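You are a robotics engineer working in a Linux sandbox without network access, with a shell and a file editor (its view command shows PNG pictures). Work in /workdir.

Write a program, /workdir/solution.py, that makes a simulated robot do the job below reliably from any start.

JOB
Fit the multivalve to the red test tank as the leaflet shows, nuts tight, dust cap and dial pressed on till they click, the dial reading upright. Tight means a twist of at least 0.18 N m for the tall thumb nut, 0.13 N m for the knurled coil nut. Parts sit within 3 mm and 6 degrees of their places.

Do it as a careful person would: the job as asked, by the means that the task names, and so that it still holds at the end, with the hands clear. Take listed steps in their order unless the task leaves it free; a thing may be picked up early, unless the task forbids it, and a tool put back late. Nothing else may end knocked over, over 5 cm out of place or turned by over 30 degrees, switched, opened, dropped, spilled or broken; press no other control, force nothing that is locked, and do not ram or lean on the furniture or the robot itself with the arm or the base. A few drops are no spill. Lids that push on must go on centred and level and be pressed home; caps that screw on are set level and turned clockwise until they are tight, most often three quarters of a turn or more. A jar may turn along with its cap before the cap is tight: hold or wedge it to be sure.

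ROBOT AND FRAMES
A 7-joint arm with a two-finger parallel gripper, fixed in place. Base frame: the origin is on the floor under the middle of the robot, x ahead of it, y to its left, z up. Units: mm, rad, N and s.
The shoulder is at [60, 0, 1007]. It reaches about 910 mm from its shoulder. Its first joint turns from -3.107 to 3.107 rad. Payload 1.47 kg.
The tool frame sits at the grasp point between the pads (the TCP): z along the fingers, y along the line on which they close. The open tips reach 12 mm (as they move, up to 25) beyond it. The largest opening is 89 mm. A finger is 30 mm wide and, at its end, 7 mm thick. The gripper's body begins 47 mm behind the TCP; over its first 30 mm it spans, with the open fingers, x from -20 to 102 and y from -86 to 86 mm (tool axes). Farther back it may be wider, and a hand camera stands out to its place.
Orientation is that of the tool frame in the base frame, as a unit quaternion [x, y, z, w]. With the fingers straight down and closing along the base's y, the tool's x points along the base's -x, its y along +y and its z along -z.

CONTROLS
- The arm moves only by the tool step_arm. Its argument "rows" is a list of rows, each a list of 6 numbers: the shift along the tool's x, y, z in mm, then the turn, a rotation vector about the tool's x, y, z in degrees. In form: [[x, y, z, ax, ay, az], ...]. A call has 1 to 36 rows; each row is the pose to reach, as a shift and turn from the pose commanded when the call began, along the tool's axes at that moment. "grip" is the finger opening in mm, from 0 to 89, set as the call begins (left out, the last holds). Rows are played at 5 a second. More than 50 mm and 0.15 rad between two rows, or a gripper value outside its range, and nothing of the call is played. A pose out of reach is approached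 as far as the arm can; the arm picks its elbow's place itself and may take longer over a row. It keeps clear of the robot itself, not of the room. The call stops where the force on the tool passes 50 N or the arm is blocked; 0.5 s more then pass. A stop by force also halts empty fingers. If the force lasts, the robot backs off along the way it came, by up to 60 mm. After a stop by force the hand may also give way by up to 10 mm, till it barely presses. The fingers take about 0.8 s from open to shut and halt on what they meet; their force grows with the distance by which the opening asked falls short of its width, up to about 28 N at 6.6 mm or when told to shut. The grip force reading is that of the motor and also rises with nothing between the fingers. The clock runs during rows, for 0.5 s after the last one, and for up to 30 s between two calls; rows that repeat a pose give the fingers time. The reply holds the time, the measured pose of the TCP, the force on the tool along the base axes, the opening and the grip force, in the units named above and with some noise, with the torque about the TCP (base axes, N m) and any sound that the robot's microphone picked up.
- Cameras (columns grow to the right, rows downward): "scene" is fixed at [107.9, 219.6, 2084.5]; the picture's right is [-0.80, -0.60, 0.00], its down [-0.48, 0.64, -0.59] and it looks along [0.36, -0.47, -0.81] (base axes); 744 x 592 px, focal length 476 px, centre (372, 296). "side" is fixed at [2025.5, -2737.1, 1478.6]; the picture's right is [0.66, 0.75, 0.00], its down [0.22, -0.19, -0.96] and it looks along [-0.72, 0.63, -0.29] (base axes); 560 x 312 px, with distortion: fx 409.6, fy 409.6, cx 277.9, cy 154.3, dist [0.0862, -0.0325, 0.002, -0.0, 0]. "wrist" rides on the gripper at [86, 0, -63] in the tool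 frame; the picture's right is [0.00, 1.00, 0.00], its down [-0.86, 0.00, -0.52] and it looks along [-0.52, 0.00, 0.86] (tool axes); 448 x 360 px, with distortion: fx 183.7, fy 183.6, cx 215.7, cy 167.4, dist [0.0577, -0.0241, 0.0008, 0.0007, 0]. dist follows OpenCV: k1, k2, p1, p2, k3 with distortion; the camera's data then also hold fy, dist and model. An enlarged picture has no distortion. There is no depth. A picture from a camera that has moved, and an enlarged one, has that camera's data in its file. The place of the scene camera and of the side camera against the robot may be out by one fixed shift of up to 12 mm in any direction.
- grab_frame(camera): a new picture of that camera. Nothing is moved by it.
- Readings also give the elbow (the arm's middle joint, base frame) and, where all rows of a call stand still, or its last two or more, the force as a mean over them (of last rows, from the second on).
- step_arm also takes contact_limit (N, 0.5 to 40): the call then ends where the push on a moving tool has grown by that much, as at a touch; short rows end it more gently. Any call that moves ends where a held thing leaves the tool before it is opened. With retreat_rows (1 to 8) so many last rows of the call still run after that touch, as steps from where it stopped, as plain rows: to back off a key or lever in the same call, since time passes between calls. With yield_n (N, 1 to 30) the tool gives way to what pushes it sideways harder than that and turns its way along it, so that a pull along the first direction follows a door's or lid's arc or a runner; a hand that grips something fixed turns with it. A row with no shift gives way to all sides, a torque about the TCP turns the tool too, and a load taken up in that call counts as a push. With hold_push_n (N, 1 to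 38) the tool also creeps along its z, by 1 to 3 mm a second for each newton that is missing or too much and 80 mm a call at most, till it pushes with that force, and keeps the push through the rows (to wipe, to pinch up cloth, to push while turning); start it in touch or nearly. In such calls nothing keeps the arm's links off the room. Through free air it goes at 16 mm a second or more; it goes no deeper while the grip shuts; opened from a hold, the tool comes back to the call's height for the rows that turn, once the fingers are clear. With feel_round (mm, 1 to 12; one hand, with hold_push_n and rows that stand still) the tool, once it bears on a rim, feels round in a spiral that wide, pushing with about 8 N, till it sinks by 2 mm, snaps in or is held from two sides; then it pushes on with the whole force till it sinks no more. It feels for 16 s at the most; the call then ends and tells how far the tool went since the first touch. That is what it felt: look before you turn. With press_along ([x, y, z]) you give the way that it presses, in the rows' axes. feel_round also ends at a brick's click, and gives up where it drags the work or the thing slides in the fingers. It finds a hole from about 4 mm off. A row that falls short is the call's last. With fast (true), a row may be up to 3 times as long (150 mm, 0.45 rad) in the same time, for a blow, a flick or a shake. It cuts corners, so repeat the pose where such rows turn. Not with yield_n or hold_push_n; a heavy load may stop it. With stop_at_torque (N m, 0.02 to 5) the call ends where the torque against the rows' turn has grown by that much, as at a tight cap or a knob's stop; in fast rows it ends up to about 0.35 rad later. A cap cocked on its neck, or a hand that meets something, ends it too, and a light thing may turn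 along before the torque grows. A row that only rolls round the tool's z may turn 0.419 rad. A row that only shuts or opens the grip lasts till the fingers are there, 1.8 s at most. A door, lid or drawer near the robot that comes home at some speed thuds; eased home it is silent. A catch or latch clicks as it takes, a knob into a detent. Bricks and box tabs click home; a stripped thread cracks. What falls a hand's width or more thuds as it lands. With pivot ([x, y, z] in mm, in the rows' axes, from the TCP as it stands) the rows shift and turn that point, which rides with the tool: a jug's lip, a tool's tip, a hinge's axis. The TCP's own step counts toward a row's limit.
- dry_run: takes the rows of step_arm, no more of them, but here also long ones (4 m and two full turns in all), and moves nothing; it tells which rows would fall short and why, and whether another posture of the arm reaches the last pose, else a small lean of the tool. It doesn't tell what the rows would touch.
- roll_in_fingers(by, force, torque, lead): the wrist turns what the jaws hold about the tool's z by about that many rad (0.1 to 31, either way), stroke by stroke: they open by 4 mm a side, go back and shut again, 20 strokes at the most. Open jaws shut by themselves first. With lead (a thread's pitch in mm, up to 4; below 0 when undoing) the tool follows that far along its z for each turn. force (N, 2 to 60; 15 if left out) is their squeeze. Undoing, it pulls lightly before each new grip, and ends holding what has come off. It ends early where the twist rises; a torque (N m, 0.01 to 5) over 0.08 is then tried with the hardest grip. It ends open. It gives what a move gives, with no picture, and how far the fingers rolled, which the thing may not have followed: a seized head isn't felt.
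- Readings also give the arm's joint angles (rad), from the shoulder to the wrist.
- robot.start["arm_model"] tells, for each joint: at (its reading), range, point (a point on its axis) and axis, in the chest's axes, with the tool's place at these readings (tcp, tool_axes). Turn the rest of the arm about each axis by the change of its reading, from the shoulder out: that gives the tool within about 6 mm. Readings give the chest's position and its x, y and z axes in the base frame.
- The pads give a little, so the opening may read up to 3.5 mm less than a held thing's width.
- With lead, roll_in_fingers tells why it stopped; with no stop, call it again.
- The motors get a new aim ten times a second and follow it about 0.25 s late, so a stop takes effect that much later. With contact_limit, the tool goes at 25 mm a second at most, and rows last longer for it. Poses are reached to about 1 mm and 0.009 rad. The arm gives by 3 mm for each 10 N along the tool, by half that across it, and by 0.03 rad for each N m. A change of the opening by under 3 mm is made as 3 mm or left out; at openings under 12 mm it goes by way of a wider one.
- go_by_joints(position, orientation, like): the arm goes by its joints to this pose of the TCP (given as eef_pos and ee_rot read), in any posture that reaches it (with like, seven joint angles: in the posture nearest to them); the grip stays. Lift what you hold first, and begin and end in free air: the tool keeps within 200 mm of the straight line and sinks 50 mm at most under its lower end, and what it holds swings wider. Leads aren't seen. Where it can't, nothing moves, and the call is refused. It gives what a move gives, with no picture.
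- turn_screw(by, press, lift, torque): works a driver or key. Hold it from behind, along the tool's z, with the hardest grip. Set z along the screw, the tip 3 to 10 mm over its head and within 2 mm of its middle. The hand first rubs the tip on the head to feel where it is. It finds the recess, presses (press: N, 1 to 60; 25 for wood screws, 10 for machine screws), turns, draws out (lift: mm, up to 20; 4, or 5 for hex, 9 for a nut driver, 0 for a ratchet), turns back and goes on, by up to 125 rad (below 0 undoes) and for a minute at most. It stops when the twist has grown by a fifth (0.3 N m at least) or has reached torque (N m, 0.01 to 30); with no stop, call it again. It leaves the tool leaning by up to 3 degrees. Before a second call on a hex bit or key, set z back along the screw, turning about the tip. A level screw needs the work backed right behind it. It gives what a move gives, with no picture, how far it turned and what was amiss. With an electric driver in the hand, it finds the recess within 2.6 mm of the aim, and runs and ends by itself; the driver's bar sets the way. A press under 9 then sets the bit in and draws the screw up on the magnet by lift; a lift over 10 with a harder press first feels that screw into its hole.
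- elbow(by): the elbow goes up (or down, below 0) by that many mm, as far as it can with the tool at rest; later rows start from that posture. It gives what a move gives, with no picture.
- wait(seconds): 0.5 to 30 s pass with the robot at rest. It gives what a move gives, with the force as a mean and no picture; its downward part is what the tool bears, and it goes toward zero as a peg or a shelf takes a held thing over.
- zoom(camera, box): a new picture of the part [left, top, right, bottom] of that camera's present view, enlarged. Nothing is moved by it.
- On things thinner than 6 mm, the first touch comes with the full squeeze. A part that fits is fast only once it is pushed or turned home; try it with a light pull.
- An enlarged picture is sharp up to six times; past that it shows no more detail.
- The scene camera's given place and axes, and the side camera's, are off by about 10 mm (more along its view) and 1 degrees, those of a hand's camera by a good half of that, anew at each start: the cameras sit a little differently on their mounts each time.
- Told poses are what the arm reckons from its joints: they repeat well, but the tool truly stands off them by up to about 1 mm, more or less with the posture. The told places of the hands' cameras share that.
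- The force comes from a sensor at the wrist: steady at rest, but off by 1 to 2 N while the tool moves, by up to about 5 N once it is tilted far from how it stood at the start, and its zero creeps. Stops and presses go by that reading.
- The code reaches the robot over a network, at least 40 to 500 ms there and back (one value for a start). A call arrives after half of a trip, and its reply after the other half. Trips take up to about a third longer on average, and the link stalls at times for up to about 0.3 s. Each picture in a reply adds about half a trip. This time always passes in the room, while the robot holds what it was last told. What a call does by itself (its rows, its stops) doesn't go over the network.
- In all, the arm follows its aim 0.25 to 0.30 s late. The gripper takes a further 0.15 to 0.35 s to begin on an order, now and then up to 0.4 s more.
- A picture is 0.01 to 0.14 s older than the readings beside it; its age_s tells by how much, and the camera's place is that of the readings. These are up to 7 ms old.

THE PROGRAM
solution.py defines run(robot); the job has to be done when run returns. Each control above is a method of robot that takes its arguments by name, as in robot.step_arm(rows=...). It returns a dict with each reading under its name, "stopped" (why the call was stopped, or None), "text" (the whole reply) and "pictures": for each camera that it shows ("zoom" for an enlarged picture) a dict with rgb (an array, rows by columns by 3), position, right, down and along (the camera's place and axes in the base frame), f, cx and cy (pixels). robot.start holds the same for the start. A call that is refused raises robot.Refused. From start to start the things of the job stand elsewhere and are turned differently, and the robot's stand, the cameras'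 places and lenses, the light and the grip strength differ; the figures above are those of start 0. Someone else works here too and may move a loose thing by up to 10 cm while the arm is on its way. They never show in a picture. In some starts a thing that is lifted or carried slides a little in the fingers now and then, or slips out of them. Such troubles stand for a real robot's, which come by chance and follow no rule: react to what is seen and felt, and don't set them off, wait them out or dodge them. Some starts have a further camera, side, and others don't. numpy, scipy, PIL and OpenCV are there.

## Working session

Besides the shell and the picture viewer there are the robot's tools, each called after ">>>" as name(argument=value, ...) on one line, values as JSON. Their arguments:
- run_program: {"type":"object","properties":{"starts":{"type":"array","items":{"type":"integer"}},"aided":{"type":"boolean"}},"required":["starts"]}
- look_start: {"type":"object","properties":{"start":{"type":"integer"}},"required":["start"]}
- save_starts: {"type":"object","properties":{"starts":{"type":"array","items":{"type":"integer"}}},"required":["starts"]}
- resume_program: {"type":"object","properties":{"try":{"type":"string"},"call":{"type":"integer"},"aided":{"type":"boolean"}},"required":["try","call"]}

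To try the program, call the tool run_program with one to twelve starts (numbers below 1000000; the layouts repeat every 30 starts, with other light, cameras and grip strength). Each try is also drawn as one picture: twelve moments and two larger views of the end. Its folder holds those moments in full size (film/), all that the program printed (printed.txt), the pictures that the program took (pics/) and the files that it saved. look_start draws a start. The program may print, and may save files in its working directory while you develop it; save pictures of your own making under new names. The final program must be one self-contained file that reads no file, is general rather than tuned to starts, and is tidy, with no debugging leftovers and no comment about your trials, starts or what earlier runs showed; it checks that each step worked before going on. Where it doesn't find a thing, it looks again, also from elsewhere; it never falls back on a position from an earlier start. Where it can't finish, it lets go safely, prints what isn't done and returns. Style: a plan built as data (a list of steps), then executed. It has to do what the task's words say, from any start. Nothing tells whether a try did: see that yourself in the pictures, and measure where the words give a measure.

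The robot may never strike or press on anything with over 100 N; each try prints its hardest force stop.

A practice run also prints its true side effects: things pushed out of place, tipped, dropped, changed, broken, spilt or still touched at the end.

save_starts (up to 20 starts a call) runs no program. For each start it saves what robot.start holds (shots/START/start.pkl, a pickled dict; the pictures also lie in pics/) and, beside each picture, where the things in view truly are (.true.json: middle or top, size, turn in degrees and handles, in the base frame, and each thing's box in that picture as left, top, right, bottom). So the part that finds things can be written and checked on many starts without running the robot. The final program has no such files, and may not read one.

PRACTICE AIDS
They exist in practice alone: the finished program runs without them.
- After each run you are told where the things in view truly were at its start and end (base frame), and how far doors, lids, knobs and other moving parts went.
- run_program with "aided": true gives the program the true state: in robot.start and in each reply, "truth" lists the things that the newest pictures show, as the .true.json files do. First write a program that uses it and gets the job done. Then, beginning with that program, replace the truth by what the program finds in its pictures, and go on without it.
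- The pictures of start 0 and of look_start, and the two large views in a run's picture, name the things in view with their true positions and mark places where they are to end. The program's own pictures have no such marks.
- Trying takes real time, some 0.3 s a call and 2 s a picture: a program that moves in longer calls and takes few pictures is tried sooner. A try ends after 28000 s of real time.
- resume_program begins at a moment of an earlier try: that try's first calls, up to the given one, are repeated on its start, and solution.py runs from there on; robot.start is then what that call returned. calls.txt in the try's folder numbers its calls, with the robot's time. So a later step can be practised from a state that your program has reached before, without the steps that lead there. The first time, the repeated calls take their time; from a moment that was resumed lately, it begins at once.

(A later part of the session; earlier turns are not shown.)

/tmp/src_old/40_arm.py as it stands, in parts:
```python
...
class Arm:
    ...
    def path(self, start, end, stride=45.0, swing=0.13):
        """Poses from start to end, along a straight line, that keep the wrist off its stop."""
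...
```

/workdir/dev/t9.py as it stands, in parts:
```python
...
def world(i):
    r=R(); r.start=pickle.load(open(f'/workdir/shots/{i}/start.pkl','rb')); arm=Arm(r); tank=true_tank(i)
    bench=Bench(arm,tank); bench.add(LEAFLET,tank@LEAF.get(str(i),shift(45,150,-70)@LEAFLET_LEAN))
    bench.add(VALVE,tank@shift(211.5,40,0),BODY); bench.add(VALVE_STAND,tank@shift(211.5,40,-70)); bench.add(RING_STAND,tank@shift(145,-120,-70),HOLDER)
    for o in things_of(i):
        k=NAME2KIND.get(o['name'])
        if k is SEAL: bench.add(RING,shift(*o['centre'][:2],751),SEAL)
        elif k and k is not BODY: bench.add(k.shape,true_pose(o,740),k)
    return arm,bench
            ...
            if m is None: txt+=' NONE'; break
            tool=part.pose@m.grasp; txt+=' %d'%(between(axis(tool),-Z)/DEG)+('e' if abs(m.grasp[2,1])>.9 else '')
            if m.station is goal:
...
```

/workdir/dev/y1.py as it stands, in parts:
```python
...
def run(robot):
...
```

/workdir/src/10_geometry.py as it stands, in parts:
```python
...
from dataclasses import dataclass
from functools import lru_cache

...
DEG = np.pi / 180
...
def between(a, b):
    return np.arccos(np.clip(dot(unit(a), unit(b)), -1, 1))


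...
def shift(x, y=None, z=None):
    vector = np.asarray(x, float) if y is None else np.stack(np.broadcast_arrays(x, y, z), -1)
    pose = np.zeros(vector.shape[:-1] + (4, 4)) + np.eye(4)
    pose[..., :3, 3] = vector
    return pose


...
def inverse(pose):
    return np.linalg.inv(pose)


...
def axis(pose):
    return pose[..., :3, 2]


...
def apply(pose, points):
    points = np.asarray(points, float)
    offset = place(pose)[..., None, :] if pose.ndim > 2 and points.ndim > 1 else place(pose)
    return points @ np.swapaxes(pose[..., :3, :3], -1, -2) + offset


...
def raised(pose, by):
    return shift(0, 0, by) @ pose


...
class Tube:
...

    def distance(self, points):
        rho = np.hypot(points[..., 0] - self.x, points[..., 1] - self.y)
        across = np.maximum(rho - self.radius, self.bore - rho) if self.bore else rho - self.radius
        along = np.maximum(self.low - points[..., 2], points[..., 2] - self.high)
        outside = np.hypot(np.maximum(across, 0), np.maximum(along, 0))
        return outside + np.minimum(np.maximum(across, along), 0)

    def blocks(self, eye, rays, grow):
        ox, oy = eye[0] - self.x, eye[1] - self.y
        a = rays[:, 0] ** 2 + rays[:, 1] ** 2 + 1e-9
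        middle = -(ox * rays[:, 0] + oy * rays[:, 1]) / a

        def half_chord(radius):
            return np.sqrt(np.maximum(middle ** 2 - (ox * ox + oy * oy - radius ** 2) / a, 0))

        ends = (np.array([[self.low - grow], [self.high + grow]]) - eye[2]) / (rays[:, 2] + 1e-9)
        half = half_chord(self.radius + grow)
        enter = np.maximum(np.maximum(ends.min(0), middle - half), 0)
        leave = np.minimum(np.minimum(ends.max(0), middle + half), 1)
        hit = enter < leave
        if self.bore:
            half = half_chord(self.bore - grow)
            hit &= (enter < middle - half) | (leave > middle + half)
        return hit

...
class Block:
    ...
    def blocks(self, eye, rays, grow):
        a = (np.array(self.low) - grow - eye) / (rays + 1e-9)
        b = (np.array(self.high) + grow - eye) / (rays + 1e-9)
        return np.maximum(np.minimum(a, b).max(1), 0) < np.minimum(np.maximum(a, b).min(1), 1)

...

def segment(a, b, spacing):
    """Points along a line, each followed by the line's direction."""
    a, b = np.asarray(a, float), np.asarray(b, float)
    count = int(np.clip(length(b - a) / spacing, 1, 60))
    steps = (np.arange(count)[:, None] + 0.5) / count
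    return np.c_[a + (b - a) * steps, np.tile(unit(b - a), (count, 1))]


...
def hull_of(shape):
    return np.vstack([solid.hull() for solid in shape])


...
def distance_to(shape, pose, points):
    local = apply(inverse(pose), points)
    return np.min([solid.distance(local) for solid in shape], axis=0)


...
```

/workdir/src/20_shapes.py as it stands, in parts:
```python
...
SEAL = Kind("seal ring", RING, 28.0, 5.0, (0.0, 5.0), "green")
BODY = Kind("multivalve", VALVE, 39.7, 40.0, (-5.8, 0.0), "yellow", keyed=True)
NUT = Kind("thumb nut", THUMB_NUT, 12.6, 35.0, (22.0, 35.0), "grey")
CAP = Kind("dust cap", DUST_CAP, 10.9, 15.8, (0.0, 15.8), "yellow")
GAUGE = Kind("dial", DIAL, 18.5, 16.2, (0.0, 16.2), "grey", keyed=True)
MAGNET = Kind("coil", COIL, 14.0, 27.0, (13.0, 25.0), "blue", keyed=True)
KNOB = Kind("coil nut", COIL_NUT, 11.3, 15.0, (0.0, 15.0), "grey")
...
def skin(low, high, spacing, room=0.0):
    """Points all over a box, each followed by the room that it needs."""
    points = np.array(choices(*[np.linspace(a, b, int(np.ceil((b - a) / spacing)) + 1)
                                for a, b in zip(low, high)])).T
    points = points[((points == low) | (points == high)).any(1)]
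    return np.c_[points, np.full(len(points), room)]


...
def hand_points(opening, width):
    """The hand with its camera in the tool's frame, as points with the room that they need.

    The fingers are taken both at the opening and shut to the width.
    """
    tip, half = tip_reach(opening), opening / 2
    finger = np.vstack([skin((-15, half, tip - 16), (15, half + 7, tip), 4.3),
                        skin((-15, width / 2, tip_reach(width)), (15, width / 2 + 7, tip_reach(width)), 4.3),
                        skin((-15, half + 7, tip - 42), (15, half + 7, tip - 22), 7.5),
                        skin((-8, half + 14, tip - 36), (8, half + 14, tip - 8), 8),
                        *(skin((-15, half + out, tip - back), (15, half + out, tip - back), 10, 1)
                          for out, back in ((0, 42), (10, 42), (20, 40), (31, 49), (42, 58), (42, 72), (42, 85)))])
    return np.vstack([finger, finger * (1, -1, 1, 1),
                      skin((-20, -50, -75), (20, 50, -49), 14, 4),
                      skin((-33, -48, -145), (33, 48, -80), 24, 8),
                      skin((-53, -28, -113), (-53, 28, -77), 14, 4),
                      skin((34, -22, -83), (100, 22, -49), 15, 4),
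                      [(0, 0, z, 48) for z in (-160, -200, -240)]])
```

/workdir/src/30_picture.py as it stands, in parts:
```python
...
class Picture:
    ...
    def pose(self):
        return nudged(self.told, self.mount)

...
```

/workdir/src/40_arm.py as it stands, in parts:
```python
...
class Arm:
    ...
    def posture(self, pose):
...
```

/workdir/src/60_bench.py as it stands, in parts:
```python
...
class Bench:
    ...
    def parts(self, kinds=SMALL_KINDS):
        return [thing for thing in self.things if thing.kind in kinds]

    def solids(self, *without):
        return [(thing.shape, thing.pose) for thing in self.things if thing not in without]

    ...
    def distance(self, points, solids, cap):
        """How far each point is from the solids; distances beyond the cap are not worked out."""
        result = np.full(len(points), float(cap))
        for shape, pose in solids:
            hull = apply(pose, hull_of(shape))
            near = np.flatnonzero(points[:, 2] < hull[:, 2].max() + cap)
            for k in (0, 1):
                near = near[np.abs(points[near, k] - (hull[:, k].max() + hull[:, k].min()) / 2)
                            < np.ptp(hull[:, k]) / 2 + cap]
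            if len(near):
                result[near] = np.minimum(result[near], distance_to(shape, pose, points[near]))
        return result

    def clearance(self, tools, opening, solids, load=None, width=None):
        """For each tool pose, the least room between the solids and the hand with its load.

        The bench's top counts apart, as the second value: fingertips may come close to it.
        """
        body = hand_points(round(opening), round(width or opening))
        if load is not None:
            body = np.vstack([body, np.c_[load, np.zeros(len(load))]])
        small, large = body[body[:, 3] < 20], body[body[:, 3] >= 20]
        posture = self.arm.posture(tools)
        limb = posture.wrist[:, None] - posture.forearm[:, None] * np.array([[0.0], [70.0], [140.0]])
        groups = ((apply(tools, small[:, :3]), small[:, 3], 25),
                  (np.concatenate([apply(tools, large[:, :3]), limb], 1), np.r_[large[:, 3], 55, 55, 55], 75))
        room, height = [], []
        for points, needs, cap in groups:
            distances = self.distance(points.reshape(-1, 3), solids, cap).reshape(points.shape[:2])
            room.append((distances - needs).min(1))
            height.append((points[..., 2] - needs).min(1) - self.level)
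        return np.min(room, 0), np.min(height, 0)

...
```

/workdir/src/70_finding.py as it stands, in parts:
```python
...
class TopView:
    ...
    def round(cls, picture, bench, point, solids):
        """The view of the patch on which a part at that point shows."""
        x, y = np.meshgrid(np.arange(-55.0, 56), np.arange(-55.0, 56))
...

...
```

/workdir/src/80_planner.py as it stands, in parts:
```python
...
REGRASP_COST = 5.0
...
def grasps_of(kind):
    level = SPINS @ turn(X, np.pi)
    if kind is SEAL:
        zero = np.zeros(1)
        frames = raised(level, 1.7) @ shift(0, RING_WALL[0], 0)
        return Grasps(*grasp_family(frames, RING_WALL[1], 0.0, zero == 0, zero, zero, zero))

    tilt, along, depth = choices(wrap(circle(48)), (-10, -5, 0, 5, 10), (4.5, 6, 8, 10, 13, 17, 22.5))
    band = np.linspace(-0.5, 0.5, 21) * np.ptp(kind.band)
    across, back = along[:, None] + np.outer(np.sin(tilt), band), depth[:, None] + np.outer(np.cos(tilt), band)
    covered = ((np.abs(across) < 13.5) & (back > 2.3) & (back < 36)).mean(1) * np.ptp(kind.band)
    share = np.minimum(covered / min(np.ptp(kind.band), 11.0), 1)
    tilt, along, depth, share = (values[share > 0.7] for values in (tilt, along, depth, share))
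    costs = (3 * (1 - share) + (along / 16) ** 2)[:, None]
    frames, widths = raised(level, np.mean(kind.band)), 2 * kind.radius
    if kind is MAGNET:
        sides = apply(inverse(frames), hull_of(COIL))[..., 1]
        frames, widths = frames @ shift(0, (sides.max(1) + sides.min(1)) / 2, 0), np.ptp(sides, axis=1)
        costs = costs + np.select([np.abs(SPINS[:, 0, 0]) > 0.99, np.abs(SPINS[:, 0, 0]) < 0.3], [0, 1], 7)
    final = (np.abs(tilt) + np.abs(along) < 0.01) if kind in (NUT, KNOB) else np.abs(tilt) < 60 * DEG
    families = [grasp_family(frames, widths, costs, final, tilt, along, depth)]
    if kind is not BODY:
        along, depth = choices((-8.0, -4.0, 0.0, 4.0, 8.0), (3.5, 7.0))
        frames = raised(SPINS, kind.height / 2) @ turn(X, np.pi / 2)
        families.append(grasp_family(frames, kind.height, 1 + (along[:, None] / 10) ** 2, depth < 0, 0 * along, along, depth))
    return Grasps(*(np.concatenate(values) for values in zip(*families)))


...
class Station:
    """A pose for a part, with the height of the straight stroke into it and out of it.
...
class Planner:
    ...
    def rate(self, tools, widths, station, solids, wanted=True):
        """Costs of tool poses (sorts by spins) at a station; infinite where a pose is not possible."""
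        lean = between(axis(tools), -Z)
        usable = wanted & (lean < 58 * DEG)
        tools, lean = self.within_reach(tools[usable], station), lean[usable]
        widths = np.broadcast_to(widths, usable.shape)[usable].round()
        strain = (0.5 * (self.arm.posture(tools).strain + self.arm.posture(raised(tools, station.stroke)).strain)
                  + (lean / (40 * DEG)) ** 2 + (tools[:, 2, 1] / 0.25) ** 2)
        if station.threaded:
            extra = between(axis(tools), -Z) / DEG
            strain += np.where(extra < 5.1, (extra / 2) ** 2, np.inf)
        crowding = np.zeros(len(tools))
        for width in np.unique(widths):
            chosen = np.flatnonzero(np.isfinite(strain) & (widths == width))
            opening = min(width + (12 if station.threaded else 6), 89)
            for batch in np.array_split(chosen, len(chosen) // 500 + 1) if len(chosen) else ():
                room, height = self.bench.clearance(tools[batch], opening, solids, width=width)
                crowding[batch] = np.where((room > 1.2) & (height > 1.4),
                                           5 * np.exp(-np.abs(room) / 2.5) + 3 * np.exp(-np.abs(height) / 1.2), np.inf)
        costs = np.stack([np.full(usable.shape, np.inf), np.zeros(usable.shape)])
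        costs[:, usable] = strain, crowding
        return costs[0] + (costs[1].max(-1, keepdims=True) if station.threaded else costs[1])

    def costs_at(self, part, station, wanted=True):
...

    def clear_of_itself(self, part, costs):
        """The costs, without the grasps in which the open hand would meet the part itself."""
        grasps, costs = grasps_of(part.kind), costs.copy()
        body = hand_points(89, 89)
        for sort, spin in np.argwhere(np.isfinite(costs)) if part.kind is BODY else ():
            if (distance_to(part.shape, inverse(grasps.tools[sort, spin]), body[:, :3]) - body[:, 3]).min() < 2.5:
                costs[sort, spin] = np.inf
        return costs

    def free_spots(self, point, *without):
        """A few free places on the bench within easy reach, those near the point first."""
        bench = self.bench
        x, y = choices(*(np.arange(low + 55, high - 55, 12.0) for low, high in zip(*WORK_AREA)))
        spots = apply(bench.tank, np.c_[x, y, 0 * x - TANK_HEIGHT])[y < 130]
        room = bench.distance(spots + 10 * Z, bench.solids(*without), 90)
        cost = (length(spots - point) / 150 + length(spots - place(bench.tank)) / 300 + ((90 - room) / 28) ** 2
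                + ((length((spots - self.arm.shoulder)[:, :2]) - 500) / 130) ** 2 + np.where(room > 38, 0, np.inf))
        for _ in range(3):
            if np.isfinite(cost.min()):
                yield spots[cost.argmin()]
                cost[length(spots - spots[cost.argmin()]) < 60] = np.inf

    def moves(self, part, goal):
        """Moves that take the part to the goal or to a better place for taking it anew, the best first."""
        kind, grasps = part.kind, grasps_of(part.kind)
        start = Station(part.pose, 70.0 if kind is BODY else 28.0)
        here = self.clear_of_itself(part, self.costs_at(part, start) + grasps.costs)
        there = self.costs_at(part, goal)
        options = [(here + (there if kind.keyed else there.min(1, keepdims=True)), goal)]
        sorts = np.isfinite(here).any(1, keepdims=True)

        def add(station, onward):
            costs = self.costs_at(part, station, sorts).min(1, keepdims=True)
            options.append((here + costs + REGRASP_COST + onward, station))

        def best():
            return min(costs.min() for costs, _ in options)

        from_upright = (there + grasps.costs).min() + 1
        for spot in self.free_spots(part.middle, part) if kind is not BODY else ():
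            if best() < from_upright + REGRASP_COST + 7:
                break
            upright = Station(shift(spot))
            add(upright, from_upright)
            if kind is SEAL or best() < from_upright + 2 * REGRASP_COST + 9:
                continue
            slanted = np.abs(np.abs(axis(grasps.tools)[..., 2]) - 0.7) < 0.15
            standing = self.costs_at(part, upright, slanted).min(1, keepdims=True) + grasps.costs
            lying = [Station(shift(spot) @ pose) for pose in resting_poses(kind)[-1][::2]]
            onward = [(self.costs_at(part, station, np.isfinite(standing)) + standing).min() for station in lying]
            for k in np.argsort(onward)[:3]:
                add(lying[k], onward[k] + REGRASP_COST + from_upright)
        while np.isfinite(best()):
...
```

View /tmp/a.png

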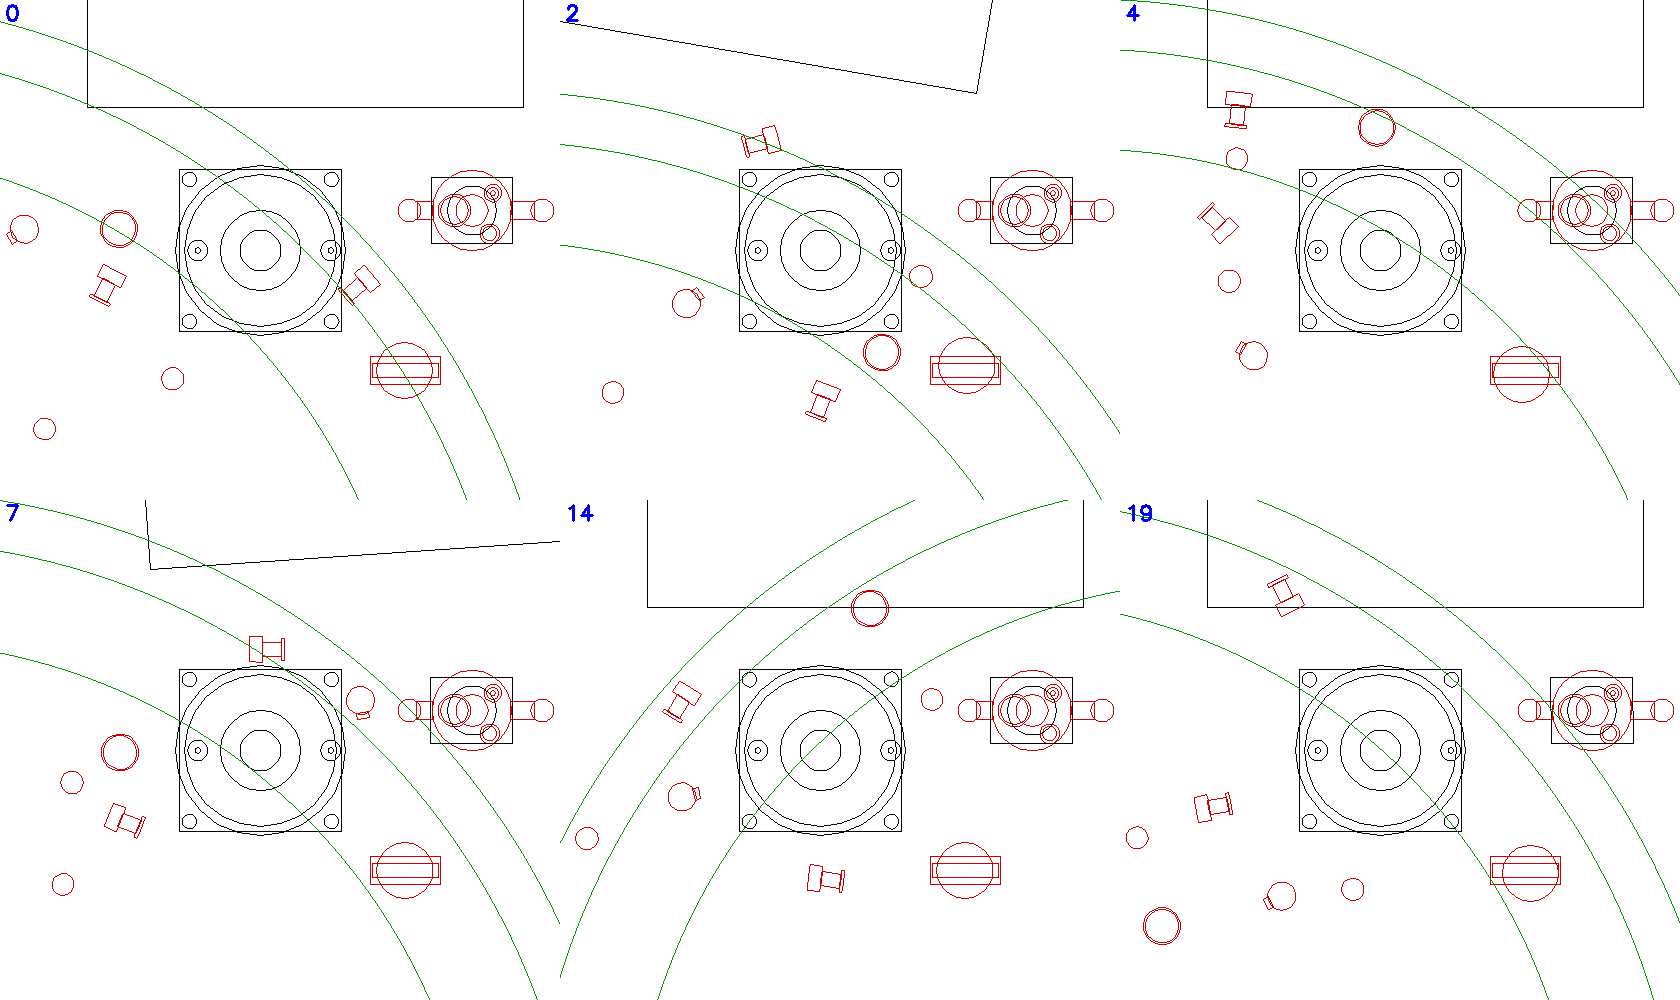

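```bash
cd /workdir && cat > dev/t11.py <<'E'
import sys; sys.path.insert(0,'/workdir/dev')
from t9 import *
def best(arm,bench,part):
    g=grasps_of(part.kind); tools=(part.pose@g.tools).reshape(-1,4,4); w=g.widths.ravel().round()
    lean=between(axis(tools),-Z); ok=np.flatnonzero(lean<58*DEG); ok=ok[np.isfinite(arm.posture(tools[ok]).strain+arm.posture(raised(tools[ok],28)).strain)]
    res=[]
    for width in np.unique(w[ok]):
        ch=ok[w[ok]==width]
        for b in np.array_split(ch,len(ch)//500+1):
            room,h=bench.clearance(tools[b],width+6,bench.solids(part),width=width)
            res+= [(r,k) for r,hh,k in zip(room,h,b) if hh>1.4]
    r,k=max(res); body=hand_points(int(w[k]+6),int(w[k])); P=apply(tools[k],body[:,:3]); d=bench.distance(P,bench.solids(part),80)-body[:,3]
    return 'room %.1f lean %d w %d n>1.2: %d'%(r,lean[k]/DEG,w[k],sum(x[0]>1.2 for x in res)),body[d.argmin()].round(),(apply(inverse(bench.tank),P[d.argmin()])).round()
for i,kind,idx in ((0,NUT,0),(2,KNOB,0),(2,GAUGE,0),(2,NUT,0),(7,NUT,0),(7,MAGNET,0),(14,CAP,0),(14,KNOB,0)):
    arm,bench=world(i); part=bench.parts([kind])[idx]; valve=raised(bench.tank,11)
    print(i,kind.name,apply(inverse(bench.tank),part.middle).round())
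    print('   early',*best(arm,bench,part))
    for step in PLAN:
        if step.kind is kind: break
        p=bench.parts([step.kind])[0]; p.pose=valve@shift(step.seat); p.kind=None
    print('   late ',*best(arm,bench,part))
E
python3 dev/t11.py
```

```text
0 thumb nut [ 98. -36. -57.]
   early room 0.7 lean 16 w 25 n>1.2: 0 [ -5. -58. -33.   1.] [74. -1.  9.]
   late  room -2.2 lean 21 w 25 n>1.2: 0 [-15. -58. -33.   1.] [65. -8.  6.]
2 coil nut [100. -26. -62.]
   early room 8.9 lean 0 w 23 n>1.2: 12 [ 15. -56. -47.   1.] [134.  26.   4.]
   late  room -4.3 lean 0 w 23 n>1.2: 0 [-53. -14. -89.   4.] [67.  4. 45.]
2 dial [  62. -102.  -62.]
   early room 12.9 lean 7 w 37 n>1.2: 44 [-15. -22.  20.   0.] [ 82. -93. -62.]
   late  room 12.9 lean 7 w 37 n>1.2: 37 [-15. -22.  20.   0.] [ 82. -93. -62.]
2 thumb nut [-60. 108. -57.]
   early room 15.1 lean 15 w 35 n>1.2: 7 [-15. -28.  20.   0.] [-84.  95. -62.]
   late  room 14.2 lean 15 w 35 n>1.2: 7 [-53.  28. -77.   4.] [-15.  49.  25.]
7 thumb nut [  6. 101. -57.]
   early room 5.9 lean 0 w 35 n>1.2: 6 [100.  22. -49.   4.] [-17.   9.  12.]
   late  room -6.0 lean 0 w 35 n>1.2: 0 [100.  22. -60.   4.] [-17.   9.  24.]
7 coil [100.  48. -56.]
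   early room 9.3 lean 15 w 33 n>1.2: 75 [-15. -26.  24.   0.] [ 87.  70. -56.]
   late  room -4.4 lean 7 w 31 n>1.2: 0 [-53.   0. -77.   4.] [66.  1. 34.]
14 dust cap [112.  51. -62.]
   early room 6.0 lean 7 w 22 n>1.2: 55 [ 20.  25. -49.   4.] [140.  42.  10.]
   late  room 7.4 lean 22 w 22 n>1.2: 30 [ -6. -21.  25.   0.] [ 85.  56. -60.]
14 coil nut [-234.  -88.  -62.]
   early room 17.0 lean 7 w 23 n>1.2: 64 [   0.    0. -160.   48.] [-221.  -82.  118.]
   late  room 17.0 lean 7 w 23 n>1.2: 64 [   0.    0. -160.   48.] [-221.  -82.  118.]
```

```bash
cd /workdir && python3 -c "
import sys; sys.path.insert(0,'dev'); sys.argv=['x','1']
import cProfile,pstats,runpy
cProfile.run('runpy.run_path(\"dev/t9.py\",run_name=\"__main__\")','/tmp/p')
pstats.Stats('/tmp/p').sort_stats('tottime').print_stats(9)" | cut -c1-150 | tail -18; python3 - <<'E'
import sys; sys.path.insert(0,'/workdir/dev')
from core import *
print(len(hand_points(31,25)), [grasps_of(k).widths.shape for k in (NUT,CAP,BODY,MAGNET)])
E
```

```text
         1848879 function calls (1831974 primitive calls) in 30.233 seconds

   Ordered by: internal time
   List reduced from 2386 to 9 due to restriction <9>

   ncalls  tottime  percall  cumtime  percall filename:lineno(function)
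    32897   11.462    0.000   11.462    0.000 core_src:142(distance)
    97361    6.327    0.000    6.327    0.000 {method 'reduce' of 'numpy.ufunc' objects}
      533    5.039    0.009   25.416    0.048 core_src:969(distance)
    11558    1.964    0.000    2.015    0.000 core_src:94(apply)
     6534    1.765    0.000    6.785    0.001 core_src:197(distance)
     6452    0.445    0.000    0.445    0.000 {method 'nonzero' of 'numpy.ndarray' objects}
      363    0.305    0.001    1.502    0.004 core_src:774(posture)
      261    0.216    0.001   27.110    0.104 core_src:982(clearance)


643 [(1682, 24), (1682, 24), (1680, 24), (1690, 24)]
```

```bash
cd /workdir && python3 - <<'E'
p='src/10_geometry.py'; s=open(p).read()
a=s.index('    def distance(self, points):\n        rho'); b=s.index('    def blocks(self, eye, rays, grow):\n        ox')
s=s[:a]+'''    def distance(self, x, y, z):
        rho = np.sqrt((x - self.x) ** 2 + (y - self.y) ** 2)
        across = np.maximum(rho - self.radius, self.bore - rho) if self.bore else rho - self.radius
        return beyond(across, np.maximum(self.low - z, z - self.high))

'''+s[b:]
a=s.index('    def distance(self, points):\n        gap'); b=s.index('    def blocks(self, eye, rays, grow):\n        a = (np')
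s=s[:a]+'''    def distance(self, *coordinates):
        return beyond(*(np.maximum(low - at, at - high) for at, low, high in zip(coordinates, self.low, self.high)))

'''+s[b:]
s=s.replace('''def segment(a, b, spacing):''','''def beyond(*gaps):
    """The distance to a solid from the gaps along its axes; it is negative inside."""
    return np.sqrt(sum(np.maximum(gap, 0) ** 2 for gap in gaps)) + np.minimum(reduce(np.maximum, gaps), 0)


def segment(a, b, spacing):''')
s=s.replace('''    local = apply(inverse(pose), points)
    return np.min([solid.distance(local) for solid in shape], axis=0)''','''    local = np.ascontiguousarray(np.moveaxis(apply(inverse(pose), points), -1, 0), np.float32)
    return reduce(np.minimum, (solid.distance(*local) for solid in shape))''')
s=s.replace("from functools import lru_cache","from functools import lru_cache, reduce")
open(p,'w').write(s)
p='src/60_bench.py'; s=open(p).read()
a=s.index('        result = np.full(len(points), float(cap))'); b=s.index('    def clearance')
s=s[:a]+'''        result = np.full(len(points), float(cap))
        columns = np.ascontiguousarray(points.T, np.float32)
        least, most = columns.min(1), columns.max(1)
        for shape, pose in solids:
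            hull = apply(pose, hull_of(shape))
            low, high = hull.min(0) - cap, hull.max(0) + cap
            if (most > low).all() and (least < high).all():
                near = np.flatnonzero(((columns > low[:, None]) & (columns < high[:, None])).all(0))
                result[near] = np.minimum(result[near], distance_to(shape, pose, points[near]))
        return result

'''+s[b:]
s=s.replace("small[:, 3], 25)","small[:, 3], 20)")
open(p,'w').write(s)
p='src/20_shapes.py'; s=open(p).read()
s=s.replace('''                      skin((-20, -50, -75), (20, 50, -49), 14, 4),
                      skin((-33, -48, -145), (33, 48, -80), 24, 8),
                      skin((-53, -28, -113), (-53, 28, -77), 14, 4),
                      skin((34, -22, -83), (100, 22, -49), 15, 4),''','''                      skin((-20, -50, -75), (20, 50, -49), 13, 3),
                      skin((-33, -48, -145), (33, 48, -80), 22, 7),
                      skin((-53, -28, -113), (-53, 28, -77), 12, 3),
                      skin((34, -22, -83), (100, 22, -49), 12, 3),''')
open(p,'w').write(s)

p='src/80_planner.py'; s=open(p).read()
s=s.replace("(-10, -5, 0, 5, 10), (4.5,","(-13, -10, -5, 0, 5, 10, 13), (4.5,")
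s=s.replace('''(values[share > 0.7] for''','''(values[share > 0.45] for''')
s=s.replace("costs = (3 * (1 - share) + (along / 16) ** 2)[:, None]","costs = (3 * (1 - share) + 30 * np.maximum(0.7 - share, 0) + (along / 16) ** 2)[:, None]")
s=s.replace('''np.where((room > 1.2) & (height > 1.4),
                                           5 * np.exp(-np.abs(room) / 2.5) + 3 * np.exp(-np.abs(height) / 1.2), np.inf)''','''np.where((room > -0.5) & (height > 1.4), 14 * np.exp(-np.maximum(room, -1) / 1.8)
                                           + 3 * np.exp(-np.abs(height) / 1.2), np.inf)''')
a=s.index('    def clear_of_itself'); b=s.index('    def free_spots')
s=s[:a]+'''    def costs_to_take(self, part):
        """The costs of the grasps where the part lies; the valve may also be in the hand's way itself."""
        grasps = grasps_of(part.kind)
        costs = self.costs_at(part, Station(part.pose, 70.0 if part.kind is BODY else 28.0)) + grasps.costs
        if part.kind is BODY:
            chosen = np.argwhere(np.isfinite(costs))
            for batch in np.array_split(chosen, len(chosen) // 500 + 1) if len(chosen) else ():
                room, _ = self.bench.clearance(part.pose @ grasps.tools[tuple(batch.T)], 89, [(part.shape, part.pose)])
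                costs[tuple(batch.T)] += np.where(room > 2.5, 0, np.inf)
        return costs

'''+s[b:]
s=s.replace('''    def moves(self, part, goal):
        """Moves that take the part to the goal or to a better place for taking it anew, the best first."""''','''    def moves(self, part, goal, direct=True):
        """Moves that take the part to the goal or to a better place for taking it anew, the best first."""''')
s=s.replace('''        start = Station(part.pose, 70.0 if kind is BODY else 28.0)
        here = self.clear_of_itself(part, self.costs_at(part, start) + grasps.costs)
        there = self.costs_at(part, goal)
        options = [(here + (there if kind.keyed else there.min(1, keepdims=True)), goal)]
''','''        here, there = self.costs_to_take(part), self.costs_at(part, goal)
        options = [(here + (there if kind.keyed else there.min(1, keepdims=True)) + (0 if direct else np.inf), goal)]
''')
s=s.replace('''        from_upright = (there + grasps.costs).min() + 1
''','''        from_upright = (there + grasps.costs).min() + 1
        least = here.min() + from_upright + REGRASP_COST
''')
s=s.replace("if best() < from_upright + REGRASP_COST + 7:","if best() < least + REGRASP_COST + 8 * (len(options) > 1) - 4:")
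s=s.replace("if kind is SEAL or best() < from_upright + 2 * REGRASP_COST + 9:","if kind is SEAL or best() < least + REGRASP_COST + 7:")
open(p,'w').write(s)
p='dev/t9.py'; s=open(p).read()
s=s.replace("shift(45,150,-70)","shift(45,200,-70)").replace("txt+=' %d'%","txt+='(%.0f)'%pl.costs_to_take(part).min() if _==0 else ''; txt+=' %d'%")
open(p,'w').write(s)
E
(python3 dev/t9.py 0 1 2 3 4 5 6 7 8 9 > /tmp/o1 2>&1 &) ; python3 dev/t9.py 10 11 12 13 14 15 16 17 18 19 > /tmp/o2 2>&1; sleep 10; cat /tmp/o1 /tmp/o2 | sed 's/seal r:(.) 0G | //; s/thumb /n/g'
```

```text
0 multiv:(1) 45G | n: NONE | n:(0) 0L 37S 0G12/2.5 | dust c:(1) 0G | dial:(1) 0G | coil:(0) 7G | coil n:(1) 0G3/0.0 39s
1 multiv:(0) 22G | n:(0) 0L 37S 0G24/0.0 | n:(0) 37S 0G20/0.0 | dust c:(1) 7G | dial:(0) 0G | coil:(1) 22G | coil n:(1) 7S 0G3/0.0 52s
2 multiv:(1) 37G | n:(1) 15eL 52S 0G24/0.0 | n:(0) 7L 37S 0G12/1.5 | dust c:(1) 0G | dial:(2) 0S 0G | coil:(0) 15G | coil n: NONE 35s
3 multiv:(0) 22G | n:(0) 0L 52S 0G24/0.0 | n:(0) 0L 52S 0G20/0.0 | dust c:(1) 0G | dial:(1) 15G | coil:(0) 0G | coil n:(1) 0G3/0.0 47s
4 multiv:(0) 15G | n:(0) 0L 52S 0G24/0.0 | n:(0) 7L 37S 0G20/0.0 | dust c:(1) 0G | dial:(0) 7G | coil:(0) 0G | coil n:(1) 0G3/0.0 60s
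5 multiv:(0) 7G | n:(0) 37S 0G24/0.0 | n:(0) 0L 37S 0G20/0.0 | dust c:(1) 0G | dial:(0) 0G | coil:(0) 7G | coil n:(1) 0G3/0.0 31s
6 multiv:(1) 30G | n:(0) 0L 37S 0G24/0.0 | n:(0) 0L 37S 0G20/0.0 | dust c:(1) 0G | dial:(0) 0G | coil:(0) 0G | - 34s
7 multiv:(1) 30G | n: NONE | n:(0) 37S 0G20/0.0 | dust c:(1) 0G | dial:(1) 0G | coil: NONE | coil n:(1) 0G3/0.0 30s
8 multiv:(1) 45G | n:(0) 7L 37S 0G24/0.0 | n:(0) 37S 0G12/2.5 | dust c:(1) 0G | dial:(0) 0G | coil:(0) 7G | coil n:(2) 15S 0G3/0.0 36s
9 multiv:(0) 15G | n:(0) 15L 52S 0G24/0.0 | n:(0) 52S 0G20/0.0 | dust c:(1) 0G | dial:(2) 0S 0G | coil:(0) 0G | coil n:(1) 0G3/0.0 45s
10 multiv:(0) 0G | n:(0) 7L 37S 0G24/0.0 | n:(0) 52S 0G20/0.0 | dust c:(1) 0G | dial:(0) 0G | coil:(0) 7G | coil n:(1) 0G3/0.0 60s
11 multiv:(0) 22G | n:(0) 7L 52S 0G24/0.0 | n:(0) 0L 37S 0G20/0.0 | dust c:(1) 0G | dial:(0) 0G | coil:(0) 0G | coil n:(1) 0G3/0.0 36s
12 multiv:(0) 0G | n:(0) 0L 37S 0G24/0.0 | n:(0) 37S 0G20/0.0 | dust c:(2) 0G | dial:(0) 0G | coil:(0) 0G | coil n:(1) 0G3/0.0 44s
13 multiv:(0) 15G | n:(0) 37S 0G24/0.0 | n:(0) 0L 37S 0G20/0.0 | dust c:(1) 0G | dial:(0) 0G | coil:(2) 15G | coil n:(1) 0G3/0.0 56s
14 multiv:(0) 0G | n:(1) 15eL 52S 0G24/0.0 | n:(2) 0eL 52S 0G20/0.0 | dust c:(1) 0G | dial:(1) 7G | coil:(0) 0G | coil n:(1) 15S 0G3/0.0 45s
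15 multiv:(1) 30G | n:(0) 0L 37S 0G24/0.0 | n:(0) 37S 0G18/0.0 | dust c:(1) 0G | dial:(0) 0G | coil:(0) 0G | coil n:(1) 0G3/0.0 35s
16 multiv:(0) 15G | n:(0) 37S 0G24/0.0 | n:(0) 0L 37S 0G20/0.0 | dust c:(1) 0G | dial:(0) 0G | coil:(0) 15G | coil n:(1) 0G3/0.0 41s
17 multiv:(0) 22G | n:(0) 0L 37S 0G24/0.0 | n:(0) 0L 52S 0G20/0.0 | dust c:(1) 0G | dial:(0) 0G | coil:(0) 15G | coil n:(1) 0G3/0.0 48s
18 multiv:(1) 37G | n:(0) 37S 0G24/0.0 | n:(0) 0L 37S 0G12/0.0 | dust c:(1) 0G | dial:(0) 0G | coil:(0) 0G | coil n:(1) 15S 0G3/0.0 40s
19 multiv:(0) 22G | n:(0) 7L 52S 0G24/0.0 | n:(0) 0L 52S 0G20/0.0 | dust c:(1) 0G | dial:(0) 0G | coil:(0) 0G | coil n:(1) 0G3/0.0 18s
```

```bash
cd /workdir && ls src && sed -n 60,175p src/80_planner.py && time python3 dev/t9.py 1
```

```text
10_geometry.py
20_shapes.py
30_picture.py
40_arm.py
50_eye.py
60_bench.py
70_finding.py
75_scout.py
80_planner.py
99_plan.py

    At a threaded seat the fingers will sweep all round, and the hand may lean a little to reach it.
    """
    pose: np.ndarray
    stroke: float = 28.0
    final: bool = False
    threaded: bool = False


@dataclass
class Move:
    """A grasp (the tool's pose in the part's frame) and the station to which it takes the part."""
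    grasp: np.ndarray
    width: float
    station: Station


class Planner:
    """Finds grasps that suit both the place where a part lies and the place where it is to go."""

    def __init__(self, arm, bench):
        self.arm, self.bench = arm, bench

    def within_reach(self, tools, station):
        """The tool poses, leant about the station's axis at the stroke's end where a thread needs that."""
        if not station.threaded:
            return tools
        high = raised(tools.reshape(-1, 4, 4), station.stroke)
        pivots = apply(inverse(tools.reshape(-1, 4, 4)), place(station.pose)[None])[:, 0]
        return raised(self.arm.leaning(high, pivots, FULL_STRETCH - 2), -station.stroke).reshape(tools.shape)

    def rate(self, tools, widths, station, solids, wanted=True):
        """Costs of tool poses (sorts by spins) at a station; infinite where a pose is not possible."""
        lean = between(axis(tools), -Z)
        usable = wanted & (lean < 58 * DEG)
        tools, lean = self.within_reach(tools[usable], station), lean[usable]
        widths = np.broadcast_to(widths, usable.shape)[usable].round()
        strain = (0.5 * (self.arm.posture(tools).strain + self.arm.posture(raised(tools, station.stroke)).strain)
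                  + (lean / (40 * DEG)) ** 2 + (tools[:, 2, 1] / 0.25) ** 2)
        if station.threaded:
            extra = between(axis(tools), -Z) / DEG
            strain += np.where(extra < 5.1, (extra / 2) ** 2, np.inf)
        crowding = np.zeros(len(tools))
        for width in np.unique(widths):
            chosen = np.flatnonzero(np.isfinite(strain) & (widths == width))
            opening = min(width + (12 if station.threaded else 6), 89)
            for batch in np.array_split(chosen, len(chosen) // 500 + 1) if len(chosen) else ():
                room, height = self.bench.clearance(tools[batch], opening, solids, width=width)
                crowding[batch] = np.where((room > -0.5) & (height > 1.4), 14 * np.exp(-np.maximum(room, -1) / 1.8)
                                           + 3 * np.exp(-np.abs(height) / 1.2), np.inf)
        costs = np.stack([np.full(usable.shape, np.inf), np.zeros(usable.shape)])
        costs[:, usable] = strain, crowding
        return costs[0] + (costs[1].max(-1, keepdims=True) if station.threaded else costs[1])

    def costs_at(self, part, station, wanted=True):
        grasps = grasps_of(part.kind)
        wanted = wanted & (grasps.final | (not station.final))
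        return self.rate(station.pose @ grasps.tools, grasps.widths, station, self.bench.solids(part), wanted)

    def costs_to_take(self, part):
        """The costs of the grasps where the part lies; the valve may also be in the hand's way itself."""
        grasps = grasps_of(part.kind)
        costs = self.costs_at(part, Station(part.pose, 70.0 if part.kind is BODY else 28.0)) + grasps.costs
        if part.kind is BODY:
            chosen = np.argwhere(np.isfinite(costs))
            for batch in np.array_split(chosen, len(chosen) // 500 + 1) if len(chosen) else ():
                room, _ = self.bench.clearance(part.pose @ grasps.tools[tuple(batch.T)], 89, [(part.shape, part.pose)])
                costs[tuple(batch.T)] += np.where(room > 2.5, 0, np.inf)
        return costs

    def free_spots(self, point, *without):
        """A few free places on the bench within easy reach, those near the point first."""
        bench = self.bench
        x, y = choices(*(np.arange(low + 55, high - 55, 12.0) for low, high in zip(*WORK_AREA)))
        spots = apply(bench.tank, np.c_[x, y, 0 * x - TANK_HEIGHT])[y < 130]
        room = bench.distance(spots + 10 * Z, bench.solids(*without), 90)
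        cost = (length(spots - point) / 150 + length(spots - place(bench.tank)) / 300 + ((90 - room) / 28) ** 2
                + ((length((spots - self.arm.shoulder)[:, :2]) - 500) / 130) ** 2 + np.where(room > 38, 0, np.inf))
        for _ in range(3):
            if np.isfinite(cost.min()):
                yield spots[cost.argmin()]
                cost[length(spots - spots[cost.argmin()]) < 60] = np.inf

    def moves(self, part, goal, direct=True):
        """Moves that take the part to the goal or to a better place for taking it anew, the best first."""
        kind, grasps = part.kind, grasps_of(part.kind)
        here, there = self.costs_to_take(part), self.costs_at(part, goal)
        options = [(here + (there if kind.keyed else there.min(1, keepdims=True)) + (0 if direct else np.inf), goal)]
        sorts = np.isfinite(here).any(1, keepdims=True)

        def add(station, onward):
            costs = self.costs_at(part, station, sorts).min(1, keepdims=True)
            options.append((here + costs + REGRASP_COST + onward, station))

        def best():
            return min(costs.min() for costs, _ in options)

        from_upright = (there + grasps.costs).min() + 1
        least = here.min() + from_upright + REGRASP_COST
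        for spot in self.free_spots(part.middle, part) if kind is not BODY else ():
            if best() < least + REGRASP_COST + 8 * (len(options) > 1) - 4:
                break
            upright = Station(shift(spot))
            add(upright, from_upright)
            if kind is SEAL or best() < least + REGRASP_COST + 7:
                continue
            slanted = np.abs(np.abs(axis(grasps.tools)[..., 2]) - 0.7) < 0.15
            standing = self.costs_at(part, upright, slanted).min(1, keepdims=True) + grasps.costs
            lying = [Station(shift(spot) @ pose) for pose in resting_poses(kind)[-1][::2]]
            onward = [(self.costs_at(part, station, np.isfinite(standing)) + standing).min() for station in lying]
            for k in np.argsort(onward)[:3]:
                add(lying[k], onward[k] + REGRASP_COST + from_upright)
        while np.isfinite(best()):
            costs, station = min(options, key=lambda option: option[0].min())
            index = np.unravel_index(costs.argmin(), costs.shape)
            yield Move(grasps.tools[index], grasps.widths[index], station)
1 seal r:(6) 0G | multiv:(0) 22G | thumb :(0) 0L 37S 0G24/0.0 | thumb :(0) 37S 0G20/0.0 | dust c:(1) 7G | dial:(0) 0G | coil:(1) 22G | coil n:(1) 7S 0G3/0.0 23s
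real	0m24.599s
user	0m40.202s
sys	0m1.466s
```

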